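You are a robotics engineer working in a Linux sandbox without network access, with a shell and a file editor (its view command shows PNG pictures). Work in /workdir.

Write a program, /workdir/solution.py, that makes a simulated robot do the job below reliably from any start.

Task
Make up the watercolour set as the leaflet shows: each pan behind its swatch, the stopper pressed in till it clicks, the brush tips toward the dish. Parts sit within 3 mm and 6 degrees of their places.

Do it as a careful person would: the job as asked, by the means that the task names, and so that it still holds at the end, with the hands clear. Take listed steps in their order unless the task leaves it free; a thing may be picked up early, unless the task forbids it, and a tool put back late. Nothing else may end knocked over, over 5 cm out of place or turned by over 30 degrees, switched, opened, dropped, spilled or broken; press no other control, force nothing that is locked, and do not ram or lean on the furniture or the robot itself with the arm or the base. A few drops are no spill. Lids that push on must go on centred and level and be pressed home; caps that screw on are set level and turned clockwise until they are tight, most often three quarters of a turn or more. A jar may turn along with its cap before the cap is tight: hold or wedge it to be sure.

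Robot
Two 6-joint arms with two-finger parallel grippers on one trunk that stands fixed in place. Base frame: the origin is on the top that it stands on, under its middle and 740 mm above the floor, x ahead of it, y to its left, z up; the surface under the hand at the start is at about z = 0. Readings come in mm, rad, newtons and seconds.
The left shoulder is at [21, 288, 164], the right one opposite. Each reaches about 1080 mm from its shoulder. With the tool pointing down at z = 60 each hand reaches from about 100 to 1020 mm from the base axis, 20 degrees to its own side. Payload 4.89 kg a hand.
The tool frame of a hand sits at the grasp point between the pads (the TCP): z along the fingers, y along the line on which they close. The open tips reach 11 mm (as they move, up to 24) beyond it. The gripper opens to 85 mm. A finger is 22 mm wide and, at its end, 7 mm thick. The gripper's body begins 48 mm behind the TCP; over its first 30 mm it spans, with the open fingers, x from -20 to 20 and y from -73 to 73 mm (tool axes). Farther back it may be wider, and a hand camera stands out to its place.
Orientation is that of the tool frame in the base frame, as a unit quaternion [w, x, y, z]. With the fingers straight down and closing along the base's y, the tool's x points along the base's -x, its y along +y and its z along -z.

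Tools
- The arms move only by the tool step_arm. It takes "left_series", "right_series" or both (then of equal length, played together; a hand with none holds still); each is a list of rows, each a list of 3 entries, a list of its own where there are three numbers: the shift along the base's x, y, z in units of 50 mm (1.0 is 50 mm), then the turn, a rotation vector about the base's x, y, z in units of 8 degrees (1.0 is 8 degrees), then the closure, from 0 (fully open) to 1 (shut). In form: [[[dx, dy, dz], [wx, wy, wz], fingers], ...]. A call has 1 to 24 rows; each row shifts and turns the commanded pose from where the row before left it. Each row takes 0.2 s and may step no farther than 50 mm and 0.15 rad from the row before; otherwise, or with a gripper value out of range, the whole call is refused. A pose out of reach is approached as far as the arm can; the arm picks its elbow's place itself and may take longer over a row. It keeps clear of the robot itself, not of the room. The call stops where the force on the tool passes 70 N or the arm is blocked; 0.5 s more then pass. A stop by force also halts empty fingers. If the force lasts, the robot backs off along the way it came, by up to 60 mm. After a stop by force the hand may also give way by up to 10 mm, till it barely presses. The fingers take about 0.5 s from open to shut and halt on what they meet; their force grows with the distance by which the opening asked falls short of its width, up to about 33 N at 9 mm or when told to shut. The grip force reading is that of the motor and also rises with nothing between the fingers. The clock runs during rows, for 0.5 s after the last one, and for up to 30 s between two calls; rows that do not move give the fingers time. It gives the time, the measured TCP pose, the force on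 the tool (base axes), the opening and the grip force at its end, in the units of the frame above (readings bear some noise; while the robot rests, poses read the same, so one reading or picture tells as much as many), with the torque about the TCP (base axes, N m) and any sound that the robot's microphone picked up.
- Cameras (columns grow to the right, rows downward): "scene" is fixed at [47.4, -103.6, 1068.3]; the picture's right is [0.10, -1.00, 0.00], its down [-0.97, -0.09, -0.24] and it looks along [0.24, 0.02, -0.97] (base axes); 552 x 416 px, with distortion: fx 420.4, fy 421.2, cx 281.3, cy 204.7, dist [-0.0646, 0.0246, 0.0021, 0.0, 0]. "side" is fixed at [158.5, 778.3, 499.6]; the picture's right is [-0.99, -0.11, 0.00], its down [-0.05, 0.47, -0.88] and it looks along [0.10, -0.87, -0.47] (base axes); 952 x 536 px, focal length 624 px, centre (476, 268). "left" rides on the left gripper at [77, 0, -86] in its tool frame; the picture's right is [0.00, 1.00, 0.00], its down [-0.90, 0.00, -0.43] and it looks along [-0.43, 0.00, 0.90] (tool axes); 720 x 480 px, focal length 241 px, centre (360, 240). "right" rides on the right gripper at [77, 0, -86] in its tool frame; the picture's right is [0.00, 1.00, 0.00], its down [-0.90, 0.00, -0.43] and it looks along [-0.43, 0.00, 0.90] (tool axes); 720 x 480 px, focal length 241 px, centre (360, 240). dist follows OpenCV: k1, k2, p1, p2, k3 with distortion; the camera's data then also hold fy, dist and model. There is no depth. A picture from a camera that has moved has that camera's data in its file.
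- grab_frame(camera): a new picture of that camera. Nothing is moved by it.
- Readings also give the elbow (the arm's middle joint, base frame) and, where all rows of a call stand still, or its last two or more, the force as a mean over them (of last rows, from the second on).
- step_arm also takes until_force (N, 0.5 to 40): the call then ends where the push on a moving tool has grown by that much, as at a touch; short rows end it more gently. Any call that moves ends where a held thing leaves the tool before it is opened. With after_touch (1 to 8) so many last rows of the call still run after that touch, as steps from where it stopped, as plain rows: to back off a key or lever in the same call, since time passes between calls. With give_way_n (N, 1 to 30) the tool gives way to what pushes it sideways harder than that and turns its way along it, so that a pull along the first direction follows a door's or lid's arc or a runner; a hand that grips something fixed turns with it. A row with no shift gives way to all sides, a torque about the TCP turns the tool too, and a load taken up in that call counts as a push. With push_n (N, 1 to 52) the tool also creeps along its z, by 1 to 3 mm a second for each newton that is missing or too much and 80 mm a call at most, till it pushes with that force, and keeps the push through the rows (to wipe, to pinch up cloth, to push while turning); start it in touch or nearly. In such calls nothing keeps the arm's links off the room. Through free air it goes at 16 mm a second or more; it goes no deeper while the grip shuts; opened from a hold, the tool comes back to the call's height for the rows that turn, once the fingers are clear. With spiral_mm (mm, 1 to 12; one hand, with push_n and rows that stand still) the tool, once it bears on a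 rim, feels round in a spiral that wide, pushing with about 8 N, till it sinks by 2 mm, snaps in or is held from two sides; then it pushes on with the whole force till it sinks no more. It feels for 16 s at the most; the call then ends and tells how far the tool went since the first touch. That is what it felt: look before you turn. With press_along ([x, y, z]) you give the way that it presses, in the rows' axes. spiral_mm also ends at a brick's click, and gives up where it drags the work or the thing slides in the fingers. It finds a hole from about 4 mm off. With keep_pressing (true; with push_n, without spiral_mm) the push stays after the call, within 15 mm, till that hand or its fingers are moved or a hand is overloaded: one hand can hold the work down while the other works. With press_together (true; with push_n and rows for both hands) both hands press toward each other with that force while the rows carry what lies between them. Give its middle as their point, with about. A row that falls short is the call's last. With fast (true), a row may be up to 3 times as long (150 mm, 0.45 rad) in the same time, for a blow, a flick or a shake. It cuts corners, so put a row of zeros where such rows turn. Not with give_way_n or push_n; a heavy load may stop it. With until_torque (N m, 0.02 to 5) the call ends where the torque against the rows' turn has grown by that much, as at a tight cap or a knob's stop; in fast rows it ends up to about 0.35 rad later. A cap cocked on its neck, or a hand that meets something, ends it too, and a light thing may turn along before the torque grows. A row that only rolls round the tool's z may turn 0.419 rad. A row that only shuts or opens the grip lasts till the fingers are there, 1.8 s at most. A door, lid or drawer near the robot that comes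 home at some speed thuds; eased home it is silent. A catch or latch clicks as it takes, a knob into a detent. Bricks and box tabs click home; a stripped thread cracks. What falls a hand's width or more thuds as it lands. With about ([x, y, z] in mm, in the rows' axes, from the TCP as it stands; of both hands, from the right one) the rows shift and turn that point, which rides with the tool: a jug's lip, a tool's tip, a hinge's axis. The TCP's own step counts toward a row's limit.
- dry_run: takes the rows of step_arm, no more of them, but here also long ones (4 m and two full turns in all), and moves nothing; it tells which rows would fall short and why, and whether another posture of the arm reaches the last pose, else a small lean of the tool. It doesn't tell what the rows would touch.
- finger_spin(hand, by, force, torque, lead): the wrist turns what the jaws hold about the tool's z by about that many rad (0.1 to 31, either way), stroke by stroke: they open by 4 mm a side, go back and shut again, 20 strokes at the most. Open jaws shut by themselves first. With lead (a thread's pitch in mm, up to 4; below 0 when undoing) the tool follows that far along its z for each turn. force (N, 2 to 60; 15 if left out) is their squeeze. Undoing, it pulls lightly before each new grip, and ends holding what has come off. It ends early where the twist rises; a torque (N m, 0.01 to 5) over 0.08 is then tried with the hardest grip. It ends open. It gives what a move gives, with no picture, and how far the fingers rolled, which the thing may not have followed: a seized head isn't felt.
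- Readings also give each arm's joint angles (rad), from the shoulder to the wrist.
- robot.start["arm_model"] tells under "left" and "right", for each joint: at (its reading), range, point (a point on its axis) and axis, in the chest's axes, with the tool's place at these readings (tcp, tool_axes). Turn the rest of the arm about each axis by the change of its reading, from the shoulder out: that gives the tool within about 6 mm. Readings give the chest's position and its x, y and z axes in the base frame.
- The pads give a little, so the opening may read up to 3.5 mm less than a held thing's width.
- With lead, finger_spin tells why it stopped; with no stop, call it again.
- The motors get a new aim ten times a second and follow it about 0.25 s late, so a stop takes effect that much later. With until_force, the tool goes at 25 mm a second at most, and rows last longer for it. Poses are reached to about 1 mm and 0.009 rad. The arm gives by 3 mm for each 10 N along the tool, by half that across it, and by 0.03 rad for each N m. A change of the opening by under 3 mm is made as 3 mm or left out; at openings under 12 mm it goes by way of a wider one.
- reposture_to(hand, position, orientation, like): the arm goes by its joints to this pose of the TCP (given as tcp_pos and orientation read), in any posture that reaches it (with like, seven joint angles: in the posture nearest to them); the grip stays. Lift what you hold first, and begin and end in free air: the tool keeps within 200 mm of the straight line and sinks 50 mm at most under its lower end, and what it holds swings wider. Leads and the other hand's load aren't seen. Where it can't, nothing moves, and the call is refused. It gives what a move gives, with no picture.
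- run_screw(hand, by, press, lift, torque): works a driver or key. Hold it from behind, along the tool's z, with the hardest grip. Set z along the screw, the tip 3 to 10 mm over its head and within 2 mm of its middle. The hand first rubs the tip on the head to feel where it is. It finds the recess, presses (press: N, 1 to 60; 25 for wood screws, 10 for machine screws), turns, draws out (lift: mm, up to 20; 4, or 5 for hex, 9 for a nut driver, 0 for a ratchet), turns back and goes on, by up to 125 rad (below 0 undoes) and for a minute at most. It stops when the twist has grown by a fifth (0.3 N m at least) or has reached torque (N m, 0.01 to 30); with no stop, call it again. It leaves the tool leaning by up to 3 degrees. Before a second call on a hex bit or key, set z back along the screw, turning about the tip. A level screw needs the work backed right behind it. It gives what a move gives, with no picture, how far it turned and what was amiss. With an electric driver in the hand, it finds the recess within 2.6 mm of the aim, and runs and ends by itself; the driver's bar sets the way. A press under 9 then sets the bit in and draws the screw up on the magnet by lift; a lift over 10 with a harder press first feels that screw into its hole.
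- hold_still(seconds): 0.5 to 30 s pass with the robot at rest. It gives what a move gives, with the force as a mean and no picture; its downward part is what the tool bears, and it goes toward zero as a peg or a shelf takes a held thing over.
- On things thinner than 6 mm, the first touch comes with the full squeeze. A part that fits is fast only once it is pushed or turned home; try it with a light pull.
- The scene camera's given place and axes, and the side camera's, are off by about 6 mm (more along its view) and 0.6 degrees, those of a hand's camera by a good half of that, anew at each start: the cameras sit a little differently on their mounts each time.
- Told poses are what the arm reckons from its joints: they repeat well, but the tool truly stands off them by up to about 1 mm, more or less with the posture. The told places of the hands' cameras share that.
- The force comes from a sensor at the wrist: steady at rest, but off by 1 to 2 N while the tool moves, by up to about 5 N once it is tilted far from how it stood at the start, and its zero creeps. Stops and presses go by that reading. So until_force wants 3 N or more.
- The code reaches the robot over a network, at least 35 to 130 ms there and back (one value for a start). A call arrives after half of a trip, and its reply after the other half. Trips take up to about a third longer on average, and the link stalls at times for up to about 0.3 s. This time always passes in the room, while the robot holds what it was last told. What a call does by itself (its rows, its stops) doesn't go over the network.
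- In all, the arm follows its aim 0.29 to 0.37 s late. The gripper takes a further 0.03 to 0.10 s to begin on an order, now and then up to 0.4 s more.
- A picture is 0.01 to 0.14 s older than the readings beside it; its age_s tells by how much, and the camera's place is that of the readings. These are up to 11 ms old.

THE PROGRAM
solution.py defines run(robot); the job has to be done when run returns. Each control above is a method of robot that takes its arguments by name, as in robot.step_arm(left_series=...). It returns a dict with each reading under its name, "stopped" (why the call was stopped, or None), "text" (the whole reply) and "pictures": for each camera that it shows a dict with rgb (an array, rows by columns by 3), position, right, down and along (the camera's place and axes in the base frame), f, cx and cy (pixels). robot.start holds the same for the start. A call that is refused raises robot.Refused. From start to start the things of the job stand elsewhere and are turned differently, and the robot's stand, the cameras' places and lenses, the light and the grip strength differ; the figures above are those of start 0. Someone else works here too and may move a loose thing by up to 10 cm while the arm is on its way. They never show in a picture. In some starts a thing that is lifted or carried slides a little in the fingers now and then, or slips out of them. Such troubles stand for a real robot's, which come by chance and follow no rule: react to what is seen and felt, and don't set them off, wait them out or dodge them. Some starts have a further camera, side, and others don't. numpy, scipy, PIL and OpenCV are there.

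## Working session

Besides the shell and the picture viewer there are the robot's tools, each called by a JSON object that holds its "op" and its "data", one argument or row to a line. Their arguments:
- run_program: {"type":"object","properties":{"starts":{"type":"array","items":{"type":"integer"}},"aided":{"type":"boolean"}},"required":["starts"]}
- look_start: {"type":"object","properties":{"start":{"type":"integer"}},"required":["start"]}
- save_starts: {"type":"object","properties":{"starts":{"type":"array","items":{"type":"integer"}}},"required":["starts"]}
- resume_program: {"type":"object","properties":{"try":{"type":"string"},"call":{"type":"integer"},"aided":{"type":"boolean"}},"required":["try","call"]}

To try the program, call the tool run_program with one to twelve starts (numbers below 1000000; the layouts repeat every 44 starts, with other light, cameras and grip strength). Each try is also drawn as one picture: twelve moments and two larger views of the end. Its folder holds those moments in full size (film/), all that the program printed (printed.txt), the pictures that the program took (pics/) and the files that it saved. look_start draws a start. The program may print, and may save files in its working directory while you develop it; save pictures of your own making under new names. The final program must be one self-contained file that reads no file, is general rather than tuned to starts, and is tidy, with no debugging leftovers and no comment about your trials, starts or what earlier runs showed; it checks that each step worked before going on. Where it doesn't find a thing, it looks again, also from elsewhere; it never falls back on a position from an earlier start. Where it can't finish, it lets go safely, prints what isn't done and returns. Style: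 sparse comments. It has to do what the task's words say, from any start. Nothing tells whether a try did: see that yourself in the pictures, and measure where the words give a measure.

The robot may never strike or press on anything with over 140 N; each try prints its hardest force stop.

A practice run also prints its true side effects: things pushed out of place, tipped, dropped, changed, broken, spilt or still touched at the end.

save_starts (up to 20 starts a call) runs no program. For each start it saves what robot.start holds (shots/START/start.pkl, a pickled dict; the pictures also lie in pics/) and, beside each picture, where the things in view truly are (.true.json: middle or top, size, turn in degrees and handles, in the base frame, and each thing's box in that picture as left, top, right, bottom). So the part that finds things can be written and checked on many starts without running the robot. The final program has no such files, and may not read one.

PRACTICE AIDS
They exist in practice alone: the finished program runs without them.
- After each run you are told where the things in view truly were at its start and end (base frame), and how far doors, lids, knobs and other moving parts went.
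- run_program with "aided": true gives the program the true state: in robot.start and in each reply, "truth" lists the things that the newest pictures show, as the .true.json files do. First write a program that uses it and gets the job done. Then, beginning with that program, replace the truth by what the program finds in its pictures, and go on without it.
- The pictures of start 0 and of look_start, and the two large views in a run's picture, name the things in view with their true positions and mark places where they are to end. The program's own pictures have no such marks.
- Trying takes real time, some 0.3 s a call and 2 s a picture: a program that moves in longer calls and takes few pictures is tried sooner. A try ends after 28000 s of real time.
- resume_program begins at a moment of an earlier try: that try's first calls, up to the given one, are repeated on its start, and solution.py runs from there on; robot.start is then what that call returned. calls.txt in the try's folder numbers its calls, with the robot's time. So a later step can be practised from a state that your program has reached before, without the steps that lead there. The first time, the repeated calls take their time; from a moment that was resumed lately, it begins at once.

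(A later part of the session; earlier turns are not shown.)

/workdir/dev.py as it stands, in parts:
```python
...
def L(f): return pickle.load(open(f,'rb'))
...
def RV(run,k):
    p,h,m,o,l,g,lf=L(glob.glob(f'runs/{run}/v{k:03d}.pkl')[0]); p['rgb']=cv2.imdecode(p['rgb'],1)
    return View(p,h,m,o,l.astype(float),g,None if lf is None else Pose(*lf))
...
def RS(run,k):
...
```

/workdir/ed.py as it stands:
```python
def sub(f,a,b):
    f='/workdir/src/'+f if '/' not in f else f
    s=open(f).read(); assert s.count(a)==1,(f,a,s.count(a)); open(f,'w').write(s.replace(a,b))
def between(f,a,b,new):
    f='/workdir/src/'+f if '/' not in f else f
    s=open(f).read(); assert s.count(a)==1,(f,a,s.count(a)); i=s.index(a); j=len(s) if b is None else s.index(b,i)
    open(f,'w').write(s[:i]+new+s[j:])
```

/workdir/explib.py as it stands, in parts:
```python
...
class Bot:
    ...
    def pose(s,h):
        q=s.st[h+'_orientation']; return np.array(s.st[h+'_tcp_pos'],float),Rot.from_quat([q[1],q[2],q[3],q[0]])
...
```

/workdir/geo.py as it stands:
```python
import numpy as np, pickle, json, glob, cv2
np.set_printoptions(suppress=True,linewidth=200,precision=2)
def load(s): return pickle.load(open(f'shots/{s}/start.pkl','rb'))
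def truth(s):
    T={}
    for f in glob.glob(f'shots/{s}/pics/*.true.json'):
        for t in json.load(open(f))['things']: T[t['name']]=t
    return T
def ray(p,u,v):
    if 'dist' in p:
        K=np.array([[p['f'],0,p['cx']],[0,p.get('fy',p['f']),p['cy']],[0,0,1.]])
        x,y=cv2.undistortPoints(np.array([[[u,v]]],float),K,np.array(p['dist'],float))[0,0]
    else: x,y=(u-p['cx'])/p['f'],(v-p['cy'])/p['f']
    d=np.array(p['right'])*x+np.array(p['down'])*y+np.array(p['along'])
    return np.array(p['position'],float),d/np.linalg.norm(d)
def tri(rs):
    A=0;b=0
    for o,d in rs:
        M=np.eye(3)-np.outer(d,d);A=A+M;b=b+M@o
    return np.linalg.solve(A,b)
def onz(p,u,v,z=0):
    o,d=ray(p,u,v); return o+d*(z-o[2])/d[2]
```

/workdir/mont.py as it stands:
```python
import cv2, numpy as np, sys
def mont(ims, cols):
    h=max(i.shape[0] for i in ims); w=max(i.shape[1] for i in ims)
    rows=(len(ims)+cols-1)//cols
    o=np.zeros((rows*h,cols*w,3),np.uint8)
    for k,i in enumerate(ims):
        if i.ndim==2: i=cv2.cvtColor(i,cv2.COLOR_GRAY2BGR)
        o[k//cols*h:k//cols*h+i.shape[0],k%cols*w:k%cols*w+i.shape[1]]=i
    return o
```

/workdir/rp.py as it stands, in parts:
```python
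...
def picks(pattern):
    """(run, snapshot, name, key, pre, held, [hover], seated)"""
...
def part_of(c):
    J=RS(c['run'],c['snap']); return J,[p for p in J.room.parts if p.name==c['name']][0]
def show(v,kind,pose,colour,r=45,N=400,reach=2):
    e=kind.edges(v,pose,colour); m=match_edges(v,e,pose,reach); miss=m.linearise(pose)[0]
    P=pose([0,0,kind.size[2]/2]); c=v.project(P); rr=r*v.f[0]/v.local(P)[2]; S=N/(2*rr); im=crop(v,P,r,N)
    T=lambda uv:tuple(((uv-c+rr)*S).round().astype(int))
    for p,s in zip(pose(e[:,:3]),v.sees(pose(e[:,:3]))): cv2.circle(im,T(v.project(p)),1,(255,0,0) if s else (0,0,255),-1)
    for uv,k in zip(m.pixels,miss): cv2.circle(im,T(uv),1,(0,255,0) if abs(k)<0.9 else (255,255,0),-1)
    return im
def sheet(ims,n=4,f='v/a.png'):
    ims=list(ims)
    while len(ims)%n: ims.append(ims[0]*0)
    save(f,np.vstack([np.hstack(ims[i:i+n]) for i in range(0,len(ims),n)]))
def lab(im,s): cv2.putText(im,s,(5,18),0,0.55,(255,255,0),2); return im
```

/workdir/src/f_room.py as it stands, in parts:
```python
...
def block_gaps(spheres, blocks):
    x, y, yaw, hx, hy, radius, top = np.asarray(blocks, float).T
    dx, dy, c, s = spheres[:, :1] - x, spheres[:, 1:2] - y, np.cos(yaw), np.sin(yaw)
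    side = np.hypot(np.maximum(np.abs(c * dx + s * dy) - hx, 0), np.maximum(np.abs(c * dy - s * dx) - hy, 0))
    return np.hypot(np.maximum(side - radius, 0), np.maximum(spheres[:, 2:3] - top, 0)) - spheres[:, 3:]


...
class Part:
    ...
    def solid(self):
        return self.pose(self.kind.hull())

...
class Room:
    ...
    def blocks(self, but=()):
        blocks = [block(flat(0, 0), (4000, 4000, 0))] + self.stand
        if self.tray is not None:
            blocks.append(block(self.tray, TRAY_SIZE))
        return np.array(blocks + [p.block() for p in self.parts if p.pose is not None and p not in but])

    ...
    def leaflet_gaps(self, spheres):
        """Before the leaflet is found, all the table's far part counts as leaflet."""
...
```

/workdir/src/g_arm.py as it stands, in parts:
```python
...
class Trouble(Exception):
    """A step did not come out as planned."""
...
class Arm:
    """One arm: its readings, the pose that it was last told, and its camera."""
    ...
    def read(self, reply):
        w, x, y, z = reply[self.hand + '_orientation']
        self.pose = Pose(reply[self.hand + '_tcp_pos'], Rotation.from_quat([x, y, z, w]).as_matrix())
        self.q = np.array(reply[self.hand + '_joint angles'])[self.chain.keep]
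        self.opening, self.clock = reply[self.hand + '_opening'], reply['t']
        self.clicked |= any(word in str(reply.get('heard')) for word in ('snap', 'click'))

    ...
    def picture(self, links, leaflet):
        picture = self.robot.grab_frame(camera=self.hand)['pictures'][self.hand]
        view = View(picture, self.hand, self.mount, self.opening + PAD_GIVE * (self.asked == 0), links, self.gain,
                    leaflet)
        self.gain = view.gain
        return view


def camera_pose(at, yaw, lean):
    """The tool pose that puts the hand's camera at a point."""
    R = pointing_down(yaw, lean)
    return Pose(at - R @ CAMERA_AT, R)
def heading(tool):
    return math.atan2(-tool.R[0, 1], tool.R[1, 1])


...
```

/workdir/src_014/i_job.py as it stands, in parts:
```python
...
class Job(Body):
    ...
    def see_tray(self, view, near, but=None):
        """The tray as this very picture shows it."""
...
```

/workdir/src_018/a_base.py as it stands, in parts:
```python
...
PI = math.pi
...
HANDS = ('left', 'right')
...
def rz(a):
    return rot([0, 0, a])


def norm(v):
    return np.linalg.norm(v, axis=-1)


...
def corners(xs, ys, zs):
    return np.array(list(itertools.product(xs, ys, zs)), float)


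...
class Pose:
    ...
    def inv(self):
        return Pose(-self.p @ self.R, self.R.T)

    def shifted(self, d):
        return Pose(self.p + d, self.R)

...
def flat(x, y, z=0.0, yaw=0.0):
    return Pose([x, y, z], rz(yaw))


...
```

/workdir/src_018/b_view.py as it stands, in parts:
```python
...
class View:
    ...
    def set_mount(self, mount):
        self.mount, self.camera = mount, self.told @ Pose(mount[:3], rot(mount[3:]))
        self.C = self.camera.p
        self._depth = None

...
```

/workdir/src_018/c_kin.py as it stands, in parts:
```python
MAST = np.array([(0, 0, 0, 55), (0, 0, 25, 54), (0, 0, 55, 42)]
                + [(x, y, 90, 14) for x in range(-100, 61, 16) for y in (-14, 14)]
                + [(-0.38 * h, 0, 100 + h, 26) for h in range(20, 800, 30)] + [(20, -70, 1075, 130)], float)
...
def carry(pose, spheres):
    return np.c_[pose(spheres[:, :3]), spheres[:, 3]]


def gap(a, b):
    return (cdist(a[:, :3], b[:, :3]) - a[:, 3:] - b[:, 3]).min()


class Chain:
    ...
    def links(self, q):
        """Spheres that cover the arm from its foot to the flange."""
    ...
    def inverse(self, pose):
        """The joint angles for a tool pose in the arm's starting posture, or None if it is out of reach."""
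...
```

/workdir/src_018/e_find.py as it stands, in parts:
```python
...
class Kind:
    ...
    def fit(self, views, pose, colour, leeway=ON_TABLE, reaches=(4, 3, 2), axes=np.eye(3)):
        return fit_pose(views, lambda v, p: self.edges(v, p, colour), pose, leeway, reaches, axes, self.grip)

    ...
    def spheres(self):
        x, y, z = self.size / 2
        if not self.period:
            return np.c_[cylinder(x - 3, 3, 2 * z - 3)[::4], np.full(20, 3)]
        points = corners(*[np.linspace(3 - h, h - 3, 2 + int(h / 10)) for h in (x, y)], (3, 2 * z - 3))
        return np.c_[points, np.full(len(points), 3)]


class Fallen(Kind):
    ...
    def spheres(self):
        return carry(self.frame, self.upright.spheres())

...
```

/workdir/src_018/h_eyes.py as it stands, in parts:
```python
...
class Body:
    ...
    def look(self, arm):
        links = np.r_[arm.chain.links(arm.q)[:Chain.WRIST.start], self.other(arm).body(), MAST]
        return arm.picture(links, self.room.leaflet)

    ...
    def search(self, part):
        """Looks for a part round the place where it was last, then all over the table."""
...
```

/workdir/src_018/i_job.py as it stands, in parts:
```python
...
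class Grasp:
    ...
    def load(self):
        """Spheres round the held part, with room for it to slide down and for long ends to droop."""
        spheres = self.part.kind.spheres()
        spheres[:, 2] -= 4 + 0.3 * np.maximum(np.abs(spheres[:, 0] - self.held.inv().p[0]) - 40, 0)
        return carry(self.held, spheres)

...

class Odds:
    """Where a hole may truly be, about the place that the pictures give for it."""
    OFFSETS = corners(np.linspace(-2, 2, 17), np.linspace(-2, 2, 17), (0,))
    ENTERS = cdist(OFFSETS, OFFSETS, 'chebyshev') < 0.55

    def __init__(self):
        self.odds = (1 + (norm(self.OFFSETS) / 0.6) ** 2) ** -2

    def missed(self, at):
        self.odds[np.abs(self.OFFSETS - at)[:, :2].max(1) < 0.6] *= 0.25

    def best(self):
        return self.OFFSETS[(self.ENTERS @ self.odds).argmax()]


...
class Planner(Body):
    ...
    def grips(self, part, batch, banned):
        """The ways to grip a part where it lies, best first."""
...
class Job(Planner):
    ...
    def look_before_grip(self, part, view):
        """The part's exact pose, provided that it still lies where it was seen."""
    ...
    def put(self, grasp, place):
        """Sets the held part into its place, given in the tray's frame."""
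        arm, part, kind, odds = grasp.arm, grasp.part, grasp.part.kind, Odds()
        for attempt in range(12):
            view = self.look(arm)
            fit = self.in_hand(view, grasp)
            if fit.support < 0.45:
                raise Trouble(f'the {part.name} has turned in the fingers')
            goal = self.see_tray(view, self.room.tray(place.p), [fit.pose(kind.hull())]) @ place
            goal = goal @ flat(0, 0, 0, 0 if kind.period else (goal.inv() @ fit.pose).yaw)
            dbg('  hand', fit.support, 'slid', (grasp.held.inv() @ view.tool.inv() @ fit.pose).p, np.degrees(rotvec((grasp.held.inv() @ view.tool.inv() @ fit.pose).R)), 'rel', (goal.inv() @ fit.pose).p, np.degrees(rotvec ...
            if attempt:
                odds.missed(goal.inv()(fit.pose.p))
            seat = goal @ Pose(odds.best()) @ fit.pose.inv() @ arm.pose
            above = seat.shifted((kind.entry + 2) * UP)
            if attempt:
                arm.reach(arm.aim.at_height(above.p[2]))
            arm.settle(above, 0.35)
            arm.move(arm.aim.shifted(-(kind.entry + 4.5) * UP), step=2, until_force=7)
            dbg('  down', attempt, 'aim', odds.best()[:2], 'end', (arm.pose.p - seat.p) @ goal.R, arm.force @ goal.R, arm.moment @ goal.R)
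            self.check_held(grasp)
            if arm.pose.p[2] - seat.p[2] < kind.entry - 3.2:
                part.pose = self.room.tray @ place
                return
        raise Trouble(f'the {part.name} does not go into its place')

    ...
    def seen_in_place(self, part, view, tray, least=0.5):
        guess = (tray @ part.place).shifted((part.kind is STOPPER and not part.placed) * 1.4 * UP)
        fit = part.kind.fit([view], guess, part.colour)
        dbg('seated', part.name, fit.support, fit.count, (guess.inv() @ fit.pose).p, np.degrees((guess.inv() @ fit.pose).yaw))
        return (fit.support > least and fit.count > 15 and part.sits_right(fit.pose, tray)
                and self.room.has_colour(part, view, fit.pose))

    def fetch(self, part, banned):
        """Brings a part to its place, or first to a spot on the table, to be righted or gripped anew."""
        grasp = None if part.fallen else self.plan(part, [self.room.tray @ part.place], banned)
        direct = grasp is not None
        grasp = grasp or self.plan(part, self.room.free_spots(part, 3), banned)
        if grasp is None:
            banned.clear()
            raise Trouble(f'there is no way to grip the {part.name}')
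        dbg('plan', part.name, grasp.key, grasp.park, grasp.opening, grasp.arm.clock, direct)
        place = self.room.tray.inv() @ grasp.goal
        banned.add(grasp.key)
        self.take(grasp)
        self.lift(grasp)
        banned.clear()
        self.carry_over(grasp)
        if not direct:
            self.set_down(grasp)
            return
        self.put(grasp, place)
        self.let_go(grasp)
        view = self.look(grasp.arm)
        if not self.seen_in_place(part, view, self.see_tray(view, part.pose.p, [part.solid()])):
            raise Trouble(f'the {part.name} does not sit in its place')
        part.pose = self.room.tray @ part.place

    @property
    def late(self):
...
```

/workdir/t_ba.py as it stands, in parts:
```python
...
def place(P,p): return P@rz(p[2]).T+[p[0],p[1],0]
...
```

View /workdir/v/a.png

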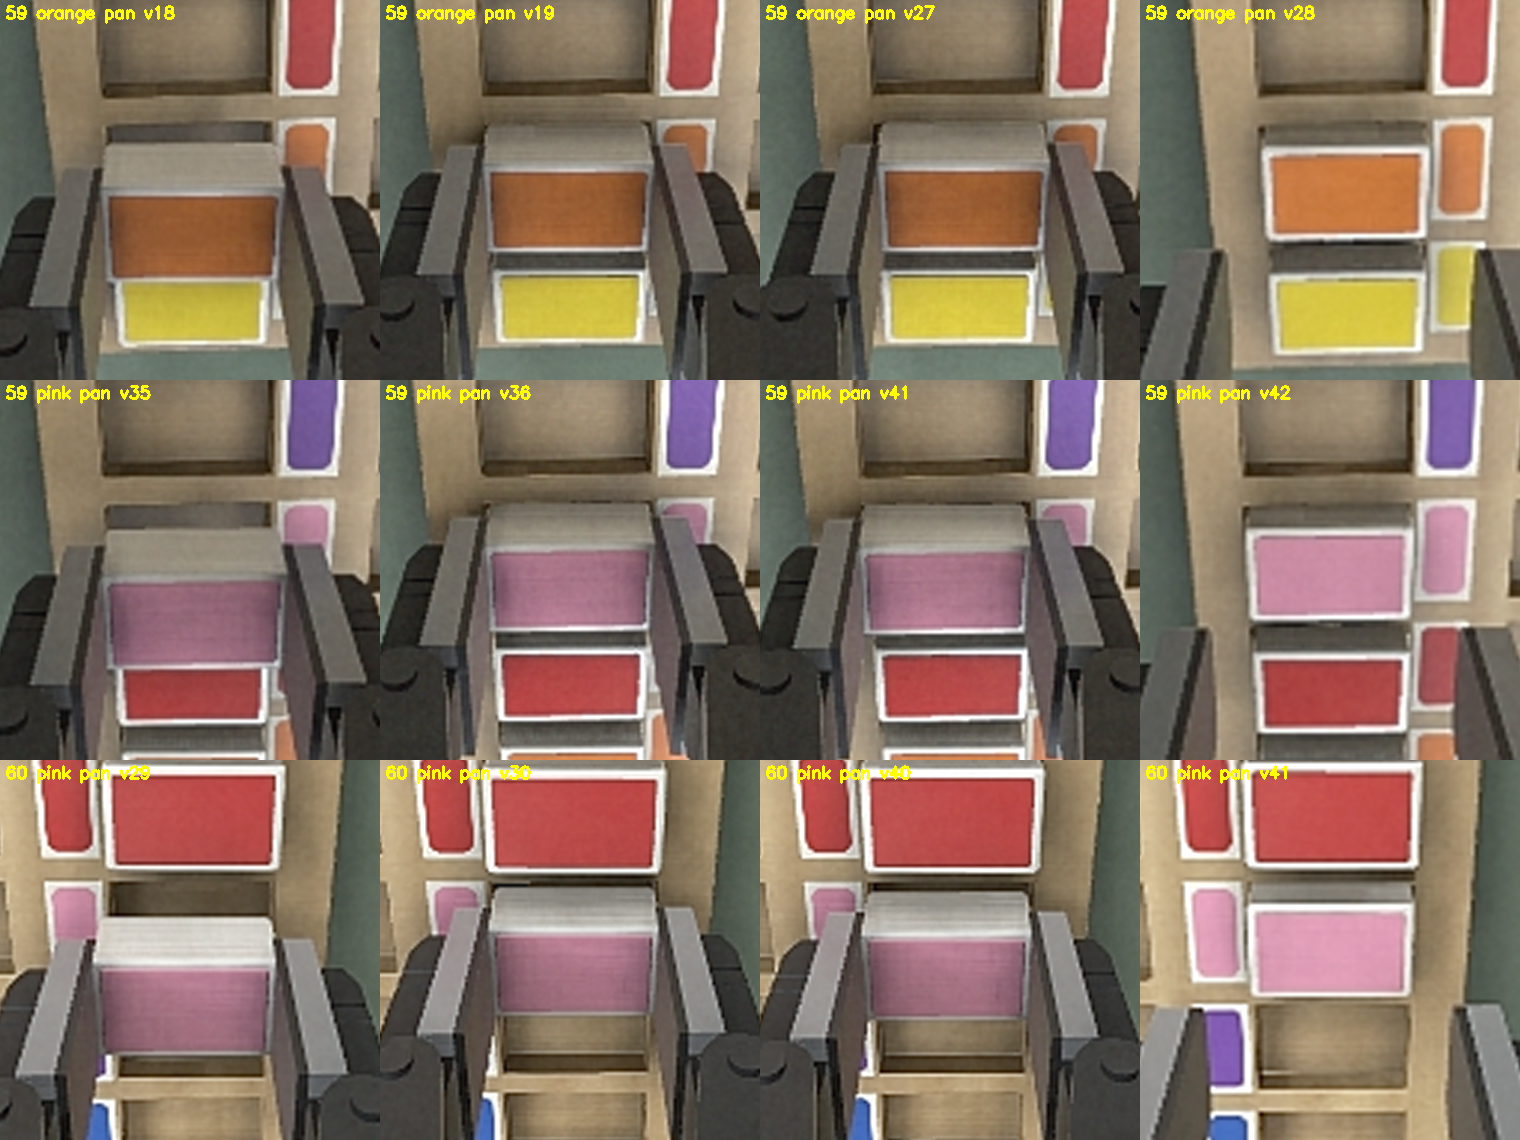

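```bash
cd /workdir && cat > u40.py <<'E'
import pickle,numpy as np
np.set_printoptions(suppress=True,linewidth=200,precision=2)
rows=pickle.load(open('/tmp/rows.pkl','rb'))
for r in rows: r['t']=1 if r['key'][1]==0 else -1
z=np.array([np.mean(r['z'][:-1]) for r in rows]); b=np.array([r['t']*r['bel']-r['s']*r['true'] for r in rows]); n=np.array([r['n'] for r in rows])
print(len(rows),'z',z.mean(),z.std(),'bias',b.mean(0),b.std(0)); 
for k in (0,1): p=np.polyfit(z,b[:,k],1); print(k,p,'resid',(b[:,k]-np.polyval(p,z)).std())
for lo,hi in ((-1,-.6),(-.6,-.3),(-.3,0),(0,.3),(.3,.6),(.6,1),(1,3)):
    i=(z>=lo)&(z<hi); print(lo,hi,i.sum(),'tries',n[i].mean().round(2) if i.any() else '','bias',b[i].mean(0) if i.any() else '',b[i].std(0) if i.any() else '')
g={}
for r,zz,bb in zip(rows,z,b): g.setdefault((r['run'],r['key'][0]),[]).append((zz,*bb,r['n']))
M=np.array([np.mean(v,0) for v in g.values() if len(v)>3]); print('per run: slope',np.polyfit(M[:,0],M[:,1],1),np.corrcoef(M[:,0],M[:,1])[0,1],'sd',M.std(0),'within',np.mean([np.std(v,0) for v in g.values() if len(v)>3],0))
for r,zz,bb in zip(rows,z,b):
    if abs(bb).max()>0.85 or r['n']>3: print(r['run'],r['name'],r['key'],r['n'],zz.round(2),bb,'endz',r['endz'],r['pre'],r['held'])
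E
python u40.py; grep -A12 "plan pink" runs/019_start60/printed.txt | cut -c1-150
```

```text
411 z 0.12206986444212721 0.2908206997814825 bias [0.11 0.01] [0.29 0.19]
0 [0.3  0.08] resid 0.27811637962484115
1 [-0.01  0.01] resid 0.19154535029115327
-1 -0.6 7 tries 1.14 bias [-0.27  0.05] [0.16 0.1 ]
-0.6 -0.3 13 tries 1.38 bias [-0.05  0.01] [0.32 0.21]
-0.3 0 101 tries 1.22 bias [0.07 0.01] [0.26 0.16]
0 0.3 194 tries 1.15 bias [0.11 0.02] [0.25 0.19]
0.3 0.6 78 tries 1.32 bias [ 0.19 -0.01] [0.32 0.17]
0.6 1 13 tries 2.0 bias [ 0.36 -0.1 ] [0.38 0.22]
1 3 5 tries 2.8 bias [0.32 0.18] [0.46 0.54]
per run: slope [0.48 0.06] 0.7671586977434034 sd [0.23 0.15 0.06 0.35] within [0.17 0.24 0.17 0.48]
018_start46 blue pan ('left', 180, 12) 1 -0.13 [0.99 0.21] endz -0.69 37 38
018_start53 grey pan ('left', 180, 0) 4 0.1 [-0.15 -0.19] endz 0.05 73 74
019_start59 orange pan ('left', 180, 0) 10 1.14 [1.14 1.21] endz -0.85 16 17
019_start59 pink pan ('left', 0, 0) 7 0.98 [0.93 0.11] endz 0.14 33 34
019_start59 blue pan ('left', 180, -48) 1 0.88 [ 0.91 -0.51] endz -1.14 47 48
019_start59 green pan ('left', 0, 0) 6 0.97 [0.62 0.03] endz -0.12 72 73
019_start59 beige pan ('right', 180, 12) 12 -0.15 [-0.33  0.43] endz 0.71 81 82
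019_start60 pink pan ('left', 180, 0) 12 0.32 [-0.99  0.12] endz -0.09 27 28
[s4] plan pink pan ('left', 180, 0) 0 44.0 24.2 True
[v27] pre pink pan 1.0 50 [ 0.15 -0.18  0.  ]
grip 31.2 [0.1 0.1 0.4] at [-0.2  -0.46  0.27]
[v28] held 0.68 [ 1.11 -0.16 30.45] bias [ 0.59  0.03 -1.43] [ 0.03 -4.09  0.1 ]
[v29]   tray 0.99 373 [0.2  0.09 0.29] 0.02
  hand 1.0 slid [-0.  0. -0.] [0.   0.05 0.01] rel [-0.01  1.15 16.56] [ 0.07  0.04 -0.08]
  down 0 aim [0. 0.] end [0.33 0.03 4.66] [ 0.5 -0.3  1.6] [ 0.01 -0.03  0.03]
[v30]   tray 0.99 349 [ 0.4  -0.24  0.35] 0.06
  hand 1.0 slid [-0.   -0.01  0.06] [ 0.    0.03 -0.01] rel [ 0.04 -0.14  4.85] [ 0.05 -0.07 -0.15]
  down 1 aim [-0.25  0.25] end [ 0.05 -0.01  4.94] [ 0.6 -0.3  1.1] [-0.02 -0.    0.01]
[v31]   tray 0.99 352 [-0.2   0.17  0.35] 0.02
  hand 1.0 slid [-0.   -0.    0.06] [0.   0.03 0.01] rel [-0.03  0.53  4.95] [ 0.02 -0.07 -0.14]
  down 2 aim [-0.25 -0.5 ] end [-0.02 -0.28  4.94] [0.8 0.1 0.6] [-0.03  0.04 -0.  ]
```

```bash
cd /workdir && grep -E "plan|tray" runs/019_start59/printed.txt | python -c "
import sys,re
acc=None
for l in sys.stdin:
    if 'plan' in l:
        if acc: print(name,n,[round(a,1) for a in acc])
        name=re.sub(r'\[[vs]\d+\] ','',l).strip()[5:50]; acc=[0,0]; n=0
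    elif m:=re.search(r'tray \S+ \d+ \[(.*?)\]',l):
        v=[float(x) for x in m[1].split()]; acc=[acc[0]+v[0],acc[1]+v[1]]; n+=1
print(name,n,acc)
"; grep -A16 "plan blue" runs/019_start50/printed.txt | cut -c1-170 | head -40;  grep -A34 "plan beige" runs/019_start59/printed.txt | cut -c1-170 | grep -v tray
```

```text
yellow pan ('left', 180, 0) 0 44.0 22.7 True 2 [0.6, -0.3]
orange pan ('left', 180, 0) 0 44.0 93.9 True 11 [-2.3, -0.7]
red pan ('left', 0, 0) 0 44.0 169.5 True 2 [-0.5, -0.0]
pink pan ('left', 0, 0) 0 44.0 191.2 True 8 [0.2, -0.2]
purple pan ('left', 0, 0) 0 44.0 242.0 True 2 [0.1, 0.7]
blue pan ('left', 180, -48) 0 44.0 274.5 True 2 [-0.0, -0.1]
teal pan ('left', 0, 0) 0 44.0 324.1 True 12 [-0.7, -2.0]
teal pan ('left', 180, 0) 0 44.0 427.7 True 3 [-0.0, -0.6]
green pan ('left', 0, 0) 0 44.0 467.4 True 7 [0.0, -0.8]
beige pan ('right', 180, 12) 0 44.0 64.2 True 13 [-0.9, 1.7]
brown pan ('left', 0, 0) 0 44.0 516.1 True 2 [0.7, -1.8]
grey pan ('left', 180, 0) 0 44.0 634.8 True 2 [0.1, 0.8]
black pan ('left', 180, -12) 0 44.0 666.0 Tru 2 [-0.0, -0.0]
pot ('right', 60, 0) 0 53.0 609.6 True 2 [-1.0, 0.2]
dish ('left', 255, 12) 0 61.0 691.8 True 2 [1.0, -0.1]
stopper ('right', 0, 0) 0 53.0 722.0 True 2 [-1.1, -0.0]
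left rest ('left', -90, 0) 0 27.0 753.1 True 2 [1.4, -0.4]
right rest ('left', 180, -24) 1 75.0 819.3 Tr 2 [-0.6, 0.1]
back brush ('right', 180, 0) 0 25.0 824.5 Tru 2 [-0.6, 1.3]
front brush ('right', 180, 0) 0 25.0 882.5 Tr 4 [0.31999999999999995, -0.62]
plan blue pan ('left', 180, -48) 0 44.0 189.1 True
[v33] pre blue pan 1.0 50 [0.15 0.12 0.  ]
met [ 0.99 -3.86  3.07] [ 1.2 -0.2  0.1]
blue pan: the fingers met something at the blue pan
[v34] [v35] stock blue pan [175.97 395.91  -0.  ] 106.65 0.0 1.0 -0.05
stock beige pan [189.54 344.14   0.  ] 119.64 0.0 1.0 0.01
[s6] dry right hand would fall short: row 4, 5, 6, 7, 8, 9, 10, 11, 12 (row 4: the arm would meet the other arm; short 
dry right hand would fall short: row 4, 5, 6, 7, 8, 9, 10, 11 (row 4: the arm would meet the other arm; short by 3
dry right hand would fall short: row 6, 7, 8, 9 (row 6: the arm would meet the robot's body; short by 18.0 mm and 
dry right hand would fall short: row 6, 7, 8, 9, 10 (row 6: the arm would meet the robot's body; short by 18.0 mm 
dry right hand would fall short: row 5, 6, 7, 8, 9 (row 5: the arm would meet the other arm; short by 19.0 mm and 
dry right hand would fall short: row 5, 6, 7, 8, 9, 10, 11 (row 5: the arm would meet the other arm; short by 19.0
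dry right hand would fall short: row 6, 7, 8, 9, 10, 11 (row 6: the arm would meet the other arm; short by 17.0 mm
dry right hand would fall short: row 6, 7, 8, 9, 10 (row 6: the arm would meet the other arm; short by 17.0 mm and
[s7] dry right hand would fall short: row 4, 5, 6, 7, 8, 9, 10, 11, 12, 13, 14, 15, 16 (row 4: the arm would meet the o
dry right hand would fall short: row 3, 4, 5, 6, 7, 8, 9, 10, 11, 12, 13, 14 (row 3: the arm would meet the other 
dry right hand would fall short: row 3, 4, 5, 6, 7, 8, 9, 10, 11, 12 (row 3: the arm would meet the other arm; sho
--
plan blue pan ('left', -90, -48) 0 33.0 224.0 False
[v36] pre blue pan 1.0 50 [-0.13 -0.28  0.  ]
grip 20.0 [ 1.   1.8 -0.1] at [0.51 0.19 0.2 ]
[v37] held 1.0 [-11.03  -0.03  34.78] bias [ 0.   0.  -0.4] [-0.03  0.    0.02]
[s8] plan blue pan ('right', 0, 0) 0 44.0 231.9 True
[v38] pre blue pan 1.0 50 [-0.91  0.98  0.  ]
grip 30.7 [-0.1  0.   0.9] at [-0.41 -0.52  0.4 ]
[v39] held 1.0 [-0.5   0.54 30.68] bias [-0.   -0.   -0.06] [ 0.    0.05 -0.  ]
[v40]   tray 0.99 358 [-0.12 -0.05  0.17] -0.0
  hand 1.0 slid [0.   0.01 0.11] [ 0.   -0.05 -0.05] rel [-0.9  -0.02 16.13] [ 0.27 -0.21 -0.03]
  down 0 aim [0. 0.] end [ 0.08  0.17 -0.27] [ 1.6  -0.71  6.4 ] [-0.08  0.1   0.02]
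[v41]   tray 1.0 395 [ 0.14  0.13 -0.06] -0.03
seated blue pan 1.0 50 [0.28 0.13 0.  ] 0.89
[s9] plan teal pan ('left', 0, 0) 0 44.0 272.4 True
[v42] pre teal pan 1.0 50 [0.13 0.46 0.  ]
grip 30.7 [-0.2  0.2  0.9] at [ 0.38 -0.03 -0.35]
[v43] held 1.0 [-0.45  0.07 30.1 ] bias [-0.    0.    0.02] [-0.01  0.06  0.05]
[v44]   tray 1.0 350 [-0.17  0.5   0.06] 0.04
  hand 1.0 slid [ 0.   -0.02  0.04] [ 0.   -0.06 -0.01] rel [ 0.81 -0.42 16.57] [0.09 0.23 0.29]
  down 0 aim [0. 0.] end [-0.18 -0.47  4.88] [0.1 0.8 0.6] [ 0.06 -0.01 -0.01]
[v45]   tray 1.0 312 [0.16 0.06 0.17] 0.02
[s9] plan beige pan ('right', 180, 12) 0 44.0 64.2 True
[v81] pre beige pan 0.96 48 [-0.07  0.9  -0.  ]
grip 30.9 [ 0.  -0.5  0.6] at [-0.02  0.08  0.54]
[v82] held 1.0 [ 3.07 -0.27 32.41] bias [ 0.01  0.   -0.16] [-0.   -0.11 -0.03]
  hand 1.0 slid [0.   0.04 0.45] [ 0.   -0.02 -0.02] rel [ 2.54  1.22 16.28] [-0.01 -0.2   0.36]
  down 0 aim [0. 0.] end [0.51 0.2  5.59] [ 0.9   0.29 -0.5 ] [ 0.03  0.04 -0.01]
  hand 1.0 slid [0.01 0.04 0.39] [-0.   -0.05 -0.06] rel [0.6  0.28 5.42] [ 0.05 -0.27  0.29]
  down 1 aim [-0.25  0.  ] end [-0.2   0.27  6.43] [ 0.5  -0.21 -0.5 ] [ 0.03 -0.    0.01]
  hand 1.0 slid [-0.    0.03  0.55] [-0.01  0.04 -0.11] rel [-0.24  0.31  6.29] [ 0.   -0.22 -0.22]
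  down 2 aim [ 0.   -0.25] end [ 0.23 -0.06  5.7 ] [ 0.1  0.2 -0.5] [ 0.05 -0.09 -0.  ]
  hand 1.0 slid [-0.    0.03  0.51] [-0.01  0.01 -0.12] rel [ 0.18 -0.35  5.85] [-0.14  0.14  0.05]
  down 3 aim [-0.5  0. ] end [ 0.46 -0.07  5.94] [ 0.3  0.1 -0.1] [ 0.07 -0.07 -0.01]
  hand 1.0 slid [-0.01  0.03  0.55] [-0.01  0.05 -0.11] rel [-0.3  -0.2   6.37] [-0.14  0.18  0.1 ]
  down 4 aim [0.   0.75] end [0.51 0.12 5.87] [-0.21 -0.4  -0.  ] [ 0.01 -0.04  0.02]
  hand 1.0 slid [0.   0.03 0.39] [ 0.   -0.04 -0.04] rel [0.4  0.7  5.45] [ 0.31 -0.01  0.2 ]
  down 5 aim [-0.75  0.5 ] end [-0.84  0.46  6.56] [-1.1  -0.09  0.6 ] [ 0.07 -0.06  0.02]
  hand 1.0 slid [0.   0.04 0.42] [ 0.   -0.03 -0.04] rel [-1.61  1.26  6.56] [-0.14  0.22 -0.32]
  down 6 aim [-0.75  0.  ] end [ 0.74 -0.2   5.85] [ 0.99 -0.81 -0.1 ] [ 0.07 -0.08 -0.  ]
  hand 1.0 slid [-0.    0.03  0.55] [-0.01  0.04 -0.11] rel [ 0.09 -0.37  6.11] [-0.18 -0.22  0.07]
  down 7 aim [-0.75  0.5 ] end [ 0.83 -0.07  5.92] [ 0.5  -0.31 -0.3 ] [ 0.07 -0.06 -0.  ]
  hand 1.0 slid [0.   0.04 0.44] [-0.01 -0.02 -0.12] rel [0.28 0.53 5.79] [-0.01 -0.15  0.02]
  down 8 aim [-1.  0.] end [-0.11 -0.04  6.49] [ 0.   0.2 -0.3] [-0.01  0.06  0.03]
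  hand 1.0 slid [0.   0.04 0.38] [-0.01 -0.04 -0.09] rel [-1.19 -0.17  6.47] [0.12 0.09 0.16]
  down 9 aim [ 0.  -1.5] end [ 0.14 -0.14  6.36] [-0.7  -0.09  0.7 ] [-0.   -0.05  0.01]
```

```bash
cd /workdir && cat > u41.py <<'E'
from rp import *
ims=[]
L_=[]
for run in sorted(glob.glob('runs/01[6-9]_start*')):
    txt=open(run+'/printed.txt').read()
    for c in picks(run[5:]):
        if 'pan' in c['name'] and c['held'] and (m:=re.search(rf"\[v{c['held']}\] held (\S+) (.*)",txt)) and float(m[1])<0.8: L_.append((c,m[1],m[2]))
print(len(L_))
for c,s,r in L_: print(c['run'],c['name'],c['key'],s,r,len(c['ends']))
for c,s,r in L_[-6:]:
    J,part=part_of(c); v0=RV(c['run'],c['pre']); v=RV(c['run'],c['held'])
    if part.fallen: continue
    p=J.look_before_grip(part,v0); f=PAN.fit([v],p,part.colour)
    print(c['run'],c['name'],(p.inv()@f.pose).p,np.exp(part.colour))
    ims.append(lab(show(v,PAN,f.pose,part.colour,26,480),c['run'][-2:]+c['name']+s))
sheet(ims,3)
E
python u41.py | grep -v "^pre"
```

```text
6
016_start17 beige pan ('left', 180, 0) 0.68 [ 0.07  0.09 30.26] bias [-0.01  0.04 -1.41] [-0.02  0.03 -0.25] 1
016_start22 beige pan ('left', 180, -12) 0.6 [-1.63 -0.02 33.12] bias [ 0.84  0.04 -2.94] [ 0.04 -4.92 -0.1 ] 1
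016_start28 grey pan ('left', 180, 0) 0.68 [-0.    0.05 30.81] bias [ 0.45  0.01 -1.  ] [ 0.02 -3.3   0.07] 1
018_start48 purple pan ('right', 0, 34) 0.67 [ 1.81  0.26 37.35] bias [-0.33  0.05 -0.07] [-0.04  2.51  0.2 ] 0
019_start49 yellow pan ('left', 180, 0) 0.68 [ 0.05 -0.18 30.46] bias [ 0.58 -0.03 -1.43] [-0.01 -4.04  0.12] 1
019_start60 pink pan ('left', 180, 0) 0.68 [ 1.11 -0.16 30.45] bias [ 0.59  0.03 -1.43] [ 0.03 -4.09  0.1 ] 12
016_start17 beige pan [ 0.44 -0.11  0.  ] [1.62 1.4  0.92]
016_start22 beige pan [ 0.51 -0.37  0.  ] [2.01 1.73 1.16]
016_start28 grey pan [ 0.21 -0.13  0.  ] [1.2  1.24 1.3 ]
019_start49 yellow pan [0.55 0.14 0.  ] [2.05 1.87 0.5 ]
019_start60 pink pan [ 1.02 -0.05  0.  ] [1.89 1.26 1.5 ]
```

View /workdir/v/a.png

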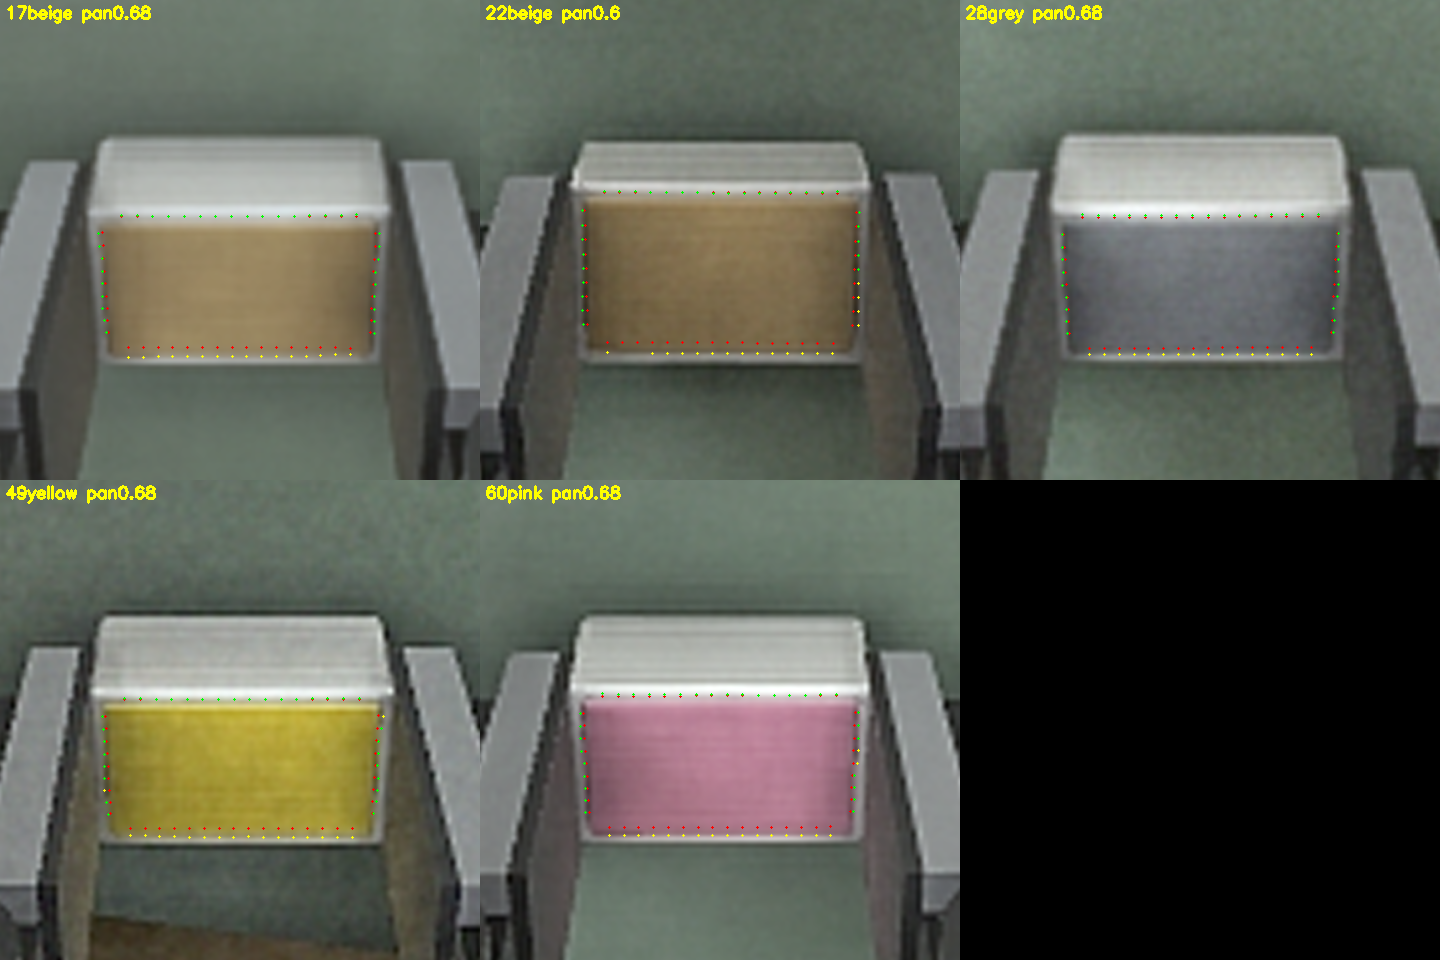

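```bash
cd /workdir && cat > u42.py <<'E'
from dev import *
rows=L('/tmp/rows.pkl')
e=np.array([b[:2] for r in rows for b in r['bels'][:1]]); print('first-try execution noise',e.std(0))
rng=np.random.default_rng(0)
def sim(sx,sy,pw,f,true,N=400):
    out=[]
    for _ in range(N):
        odds=(1+((Odds.OFFSETS[:,0]/sx)**2+(Odds.OFFSETS[:,1]/sy)**2))**-pw
        t=np.array(true)+rng.normal(0,0.12,2)
        for a in range(1,25):
            pos=Odds.OFFSETS[(Odds.ENTERS@odds).argmax(),:2]+rng.normal(0,0.33,2)
            if np.abs(pos-t).max()<0.6: break
            odds[np.abs(Odds.OFFSETS[:,:2]-pos-rng.normal(0,0.15,2)).max(1)<0.6]*=f
        out.append(a)
    out=np.array(out); return f'{out.mean():.1f}/{(out>12).mean()*100:.0f}%'
for sx,sy,pw,f in [(.6,.6,2,.25),(.6,.6,2,.1),(.9,.45,2,.25),(.9,.45,2,.1),(.9,.45,2,.05),(1.2,.5,2,.1),(1.0,.5,2,.15),(1.2,.6,3,.1)]:
    print(sx,sy,pw,f,[sim(sx,sy,pw,f,t) for t in [(0,0),(.3,.2),(.6,0),(1,0),(1.4,0),(0,.6),(0,1),(1,1)]])
E
python u42.py
```

```text
first-try execution noise [0.28 0.34]
0.6 0.6 2 0.25 ['1.2/0%', '1.5/0%', '2.1/0%', '5.4/4%', '10.0/26%', '2.0/0%', '5.0/3%', '10.3/31%']
0.6 0.6 2 0.1 ['1.2/0%', '1.5/0%', '2.2/0%', '5.1/3%', '8.7/20%', '2.4/2%', '5.4/5%', '9.2/21%']
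0.9 0.45 2 0.25 ['1.3/0%', '1.5/0%', '1.9/0%', '3.7/0%', '5.6/1%', '2.7/2%', '9.4/32%', '11.5/41%']
0.9 0.45 2 0.1 ['1.3/0%', '1.6/0%', '2.2/0%', '3.5/0%', '5.1/1%', '2.9/2%', '8.3/20%', '10.3/29%']
0.9 0.45 2 0.05 ['1.3/0%', '1.6/0%', '2.0/0%', '3.3/1%', '4.7/1%', '3.1/2%', '8.4/20%', '9.7/28%']
1.2 0.5 2 0.1 ['1.3/0%', '1.6/0%', '2.1/0%', '3.4/1%', '4.4/1%', '3.7/3%', '9.1/26%', '10.5/34%']
1.0 0.5 2 0.15 ['1.2/0%', '1.6/0%', '1.9/0%', '3.4/0%', '5.4/1%', '2.6/2%', '8.3/22%', '10.3/31%']
1.2 0.6 3 0.1 ['1.2/0%', '1.7/0%', '1.9/0%', '3.2/0%', '5.2/1%', '3.1/2%', '8.4/22%', '10.5/34%']
```

```bash
cd /workdir && python - <<'E'
from ed import *
between('i_job.py','class Odds:','    def best','''class Odds:
    """Where a hole may truly be, about the place that the pictures give for it; x is toward the camera's view."""
    OFFSETS = corners(np.linspace(-2, 2, 17), np.linspace(-2, 2, 17), (0,))
    ENTERS = cdist(OFFSETS, OFFSETS, 'chebyshev') < 0.55

    def __init__(self):
        self.odds = (1 + norm(self.OFFSETS / (0.9, 0.5, 1)) ** 2) ** -2

    def missed(self, at):
        self.odds[np.abs(self.OFFSETS - at)[:, :2].max(1) < 0.6] *= 0.15

''')
sub('i_job.py','''            if attempt:
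                odds.missed(goal.inv()(fit.pose.p))
            seat = goal @ Pose(odds.best()) @ fit.pose.inv() @ arm.pose
''','''            axes = rz(heading(arm.pose))
            if attempt:
                odds.missed((fit.pose.p - goal.p) @ axes)
            seat = goal.shifted(axes @ odds.best()) @ fit.pose.inv() @ arm.pose
''')
sub('i_job.py',"(arm.pose.p - seat.p) @ goal.R, arm.force @ goal.R, arm.moment @ goal.R)","(arm.pose.p - seat.p) @ axes, arm.force @ axes, arm.moment @ axes)")
sub('i_job.py','''        view = self.look(grasp.arm)
        if not self.seen_in_place(part, view, self.see_tray(view, part.pose.p, [part.solid()])):
            raise Trouble(f'the {part.name} does not sit in its place')
''','''        view = self.look(grasp.arm)
        tray = self.see_tray(view, part.pose.p, [part.solid()])
        grasp.arm.correct_mount(tray(place.p)[2] - place.p[2])
        if not self.seen_in_place(part, view, tray):
            raise Trouble(f'the {part.name} does not sit in its place')
''')
sub('g_arm.py','''        self.gain = view.gain
        return view
''','''        self.gain = view.gain
        return view

    def correct_mount(self, rise):
        """Where a near picture shows the tray too high, the camera sits farther along its view than was thought."""
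        self.mount = self.mount + [0, 0, 0.6 * np.clip(rise, -1, 1), 0, 0, 0]
''')
E
cat > u43.py <<'E'
from rp import *
for run in ('019_start59','019_start58'):
  c=picks(run)[2]; J,part=part_of(c); v=RV(run,c['seated']); part.pose=J.room.tray@part.place; a=J.arms[HANDS.index(v.hand)]
  for i in range(4):
    v.set_mount(a.mount); t=J.see_tray(v,part.pose.p,[part.solid()]); a.correct_mount(t(part.place.p)[2]-part.place.p[2])
E
python u43.py
```

```text
  tray 1.0 438 [-0.53 -0.    1.19] 0.01
  tray 1.0 433 [0.   0.25 0.68] -0.0
  tray 1.0 433 [0.   0.12 0.44] 0.0
  tray 1.0 433 [0.   0.06 0.32] -0.0
  tray 1.0 434 [ 0.34 -0.03 -0.87] 0.02
  tray 1.0 435 [-0.   -0.26 -0.35] 0.0
  tray 1.0 434 [-0.01 -0.12 -0.11] -0.0
  tray 1.0 434 [ 0.   -0.06  0.01] 0.0
```

```bash
cd /workdir && cat > u44.py <<'E'
from rp import *
import dev
Arm.can_follow=lambda s,l:True
dev.dbg=lambda *a:None
run,i=sys.argv[1],int(sys.argv[2]); rng=np.random.default_rng(1)
J=RS(run,0); J.use=lambda a,p=0:None; part=J.room.parts[i]
print('tray',J.room.tray.p,'leaflet',J.room.leaflet.p,np.degrees(J.room.leaflet.yaw),J.room.far,J.room.right)
for a in J.arms: a.pose=a.parks[0]; a.q=a.chain.inverse(a.pose); a.parked=0
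for p in J.room.parts:
    if p is not part: p.pose=None
for x in range(600,-41,-40):
    line=''
    for y in range(520,-521,-40):
        part.pose=flat(x,y,0,rng.uniform(-PI,PI)); sp=carry(part.pose,part.kind.spheres())
        if block_gaps(sp,J.room.blocks([part])[1:]).min()<8 or J.room.leaflet_gaps(sp).min()<8 or gap(sp,MAST)<8 or min(gap(sp,a.chain.links(a.q)) for a in J.arms)<8 or y<J.room.right+30 or x>J.room.far-30: line+=' . '; continue
        G=None
        for b,batch in enumerate(part.kind.styles):
            if G:=J.grips(part,batch,set()): break
        line+=f' {b} ' if G else ' # '
    print(f'{x:4d}',line,flush=True)
E
(python u44.py 019_start50 0 > /tmp/m1.txt &  python u44.py 019_start45 12 > /tmp/m2.txt; wait); cat /tmp/m1.txt /tmp/m2.txt; python - <<'E'
import re,glob,numpy as np,pickle
P={}
for f in glob.glob('/workdir/runs/01[4-9]_start*/printed.txt'):
    for l in open(f):
        if '[s0]' in l: break
        if m:=re.search(r'stock (.*?) \[(.*?)\]',l): P.setdefault(m[1].split()[-1],set()).add(tuple(round(float(x)/5)*5 for x in m[2].split()[:2]))
for k,v in P.items(): v=np.array(list(v)); print(k,len(v),v.min(0),v.max(0))
E
```

```text
tray [355.13  51.33   0.  ] leaflet [514.84  83.7    0.07] 1.2599488803290377 744.0 -528.0
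 600  0  0  0  0  0  1  .  .  .  .  .  .  .  .  .  .  .  0  0  0  0  0  0  0  1  3  . 
 560  0  0  0  0  0  1  .  .  .  .  .  .  .  .  .  .  .  0  0  0  0  0  0  1  1  3  . 
 520  0  0  0  0  0  0  .  .  .  .  .  .  .  .  .  .  .  .  .  .  0  0  0  0  1  3  . 
 480  0  0  0  0  0  0  0  0  0  0  0  0  0  0  0  0  .  .  .  .  0  0  0  0  0  1  . 
 440  0  0  0  0  0  0  0  0  .  .  .  .  .  .  .  .  .  .  .  .  0  0  0  0  0  1  . 
 400  0  0  0  0  0  0  0  0  .  .  .  .  .  .  .  .  0  .  .  0  0  0  0  0  0  1  . 
 360  0  0  0  0  0  0  0  0  0  .  .  .  .  .  .  .  0  0  0  0  0  0  0  0  0  0  . 
 320  0  0  0  0  0  0  0  0  .  .  .  .  .  .  .  .  0  0  0  0  0  0  0  0  0  0  . 
 280  0  0  0  0  0  0  0  0  .  .  .  .  .  .  .  .  0  0  0  0  0  0  0  0  0  0  . 
 240  0  0  0  0  0  0  0  0  0  0  .  .  .  0  0  .  0  0  0  0  0  0  0  0  0  0  . 
 200  0  0  0  0  0  0  0  0  0  0  0  0  0  0  0  0  0  0  0  0  0  0  0  0  0  0  . 
 160  1  3  4  0  0  0  0  0  0  0  0  0  0  0  0  0  0  0  0  0  0  0  0  1  #  #  . 
 120  3  .  .  .  .  0  0  0  0  0  0  0  0  0  0  0  0  0  0  0  0  0  .  .  .  .  . 
  80  4  .  .  .  .  4  0  0  0  0  0  0  0  1  0  0  0  0  0  0  0  0  .  .  .  .  . 
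  40  4  .  .  .  .  0  0  0  0  0  0  0  .  .  .  0  0  0  0  0  0  0  .  .  .  .  . 
   0  3  .  .  .  .  0  0  0  0  0  0  0  .  .  .  1  0  0  0  0  0  1  .  .  .  .  . 
 -40  3  3  #  3  0  0  0  0  0  0  0  0  .  .  .  3  1  0  0  0  0  1  #  #  #  #  . 
tray [255.52  -0.14   0.  ] leaflet [407.    72.09   0.03] -1.6901481678363872 644.0 -576.0
 600  0  0  0  0  0  1  .  .  .  .  .  .  .  .  .  .  .  .  0  0  0  0  0  0  0  3  3 
 560  0  0  0  0  0  0  .  .  .  .  .  .  .  .  .  .  .  .  0  0  0  0  0  0  0  1  3 
 520  0  0  0  0  0  0  .  .  .  .  .  .  .  .  .  .  .  .  0  0  0  0  0  0  0  1  3 
 480  0  0  0  0  0  0  .  .  .  .  .  .  .  .  .  .  .  .  0  0  0  0  0  0  0  1  1 
 440  0  0  0  0  0  0  .  .  .  .  .  .  .  .  .  .  .  .  0  0  0  0  0  0  0  0  1 
 400  0  0  0  0  0  0  .  .  .  .  .  .  .  .  .  .  .  .  .  .  .  0  0  0  0  0  1 
 360  0  0  0  0  0  0  0  0  0  0  .  .  .  .  .  .  .  .  .  .  .  0  0  0  0  0  0 
 320  0  0  0  0  0  0  0  0  0  0  .  .  .  .  .  .  .  .  .  .  .  0  0  0  0  0  0 
 280  0  0  0  0  0  0  0  0  0  0  .  .  .  .  .  .  .  0  0  0  0  0  0  0  0  0  0 
 240  0  0  0  0  0  0  0  0  0  0  .  .  .  .  .  .  .  0  0  0  0  0  0  0  0  0  0 
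 200  0  0  0  0  0  0  0  0  0  0  .  .  .  .  .  .  .  0  0  0  0  0  0  0  0  0  0 
 160  0  1  0  0  0  0  0  0  0  0  .  .  .  .  .  .  .  0  0  0  0  0  0  0  0  1  0 
 120  1  .  .  .  .  0  0  0  0  0  0  0  0  0  0  0  0  0  0  0  0  0  .  .  .  .  # 
  80  4  .  .  .  .  0  0  0  0  0  0  0  0  .  0  0  0  0  0  0  0  0  .  .  .  .  # 
  40  4  .  .  .  .  0  0  0  0  0  0  0  .  .  .  0  0  0  0  0  0  0  .  .  .  .  # 
   0  1  .  .  .  .  0  0  0  0  0  0  .  .  .  .  .  0  0  0  0  0  1  .  .  .  .  # 
 -40  1  3  #  4  0  0  0  0  0  0  0  0  .  .  .  0  0  0  0  0  0  1  4  #  #  #  # 
pan 375 [ 80 -35] [540 435]
rest 65 [  15 -445] [605 100]
dish 34 [  90 -375] [ 350 -145]
pot 31 [  35 -465] [560 165]
stopper 34 [ 170 -455] [ 390 -195]
brush 33 [ 345 -350] [ 490 -200]
```

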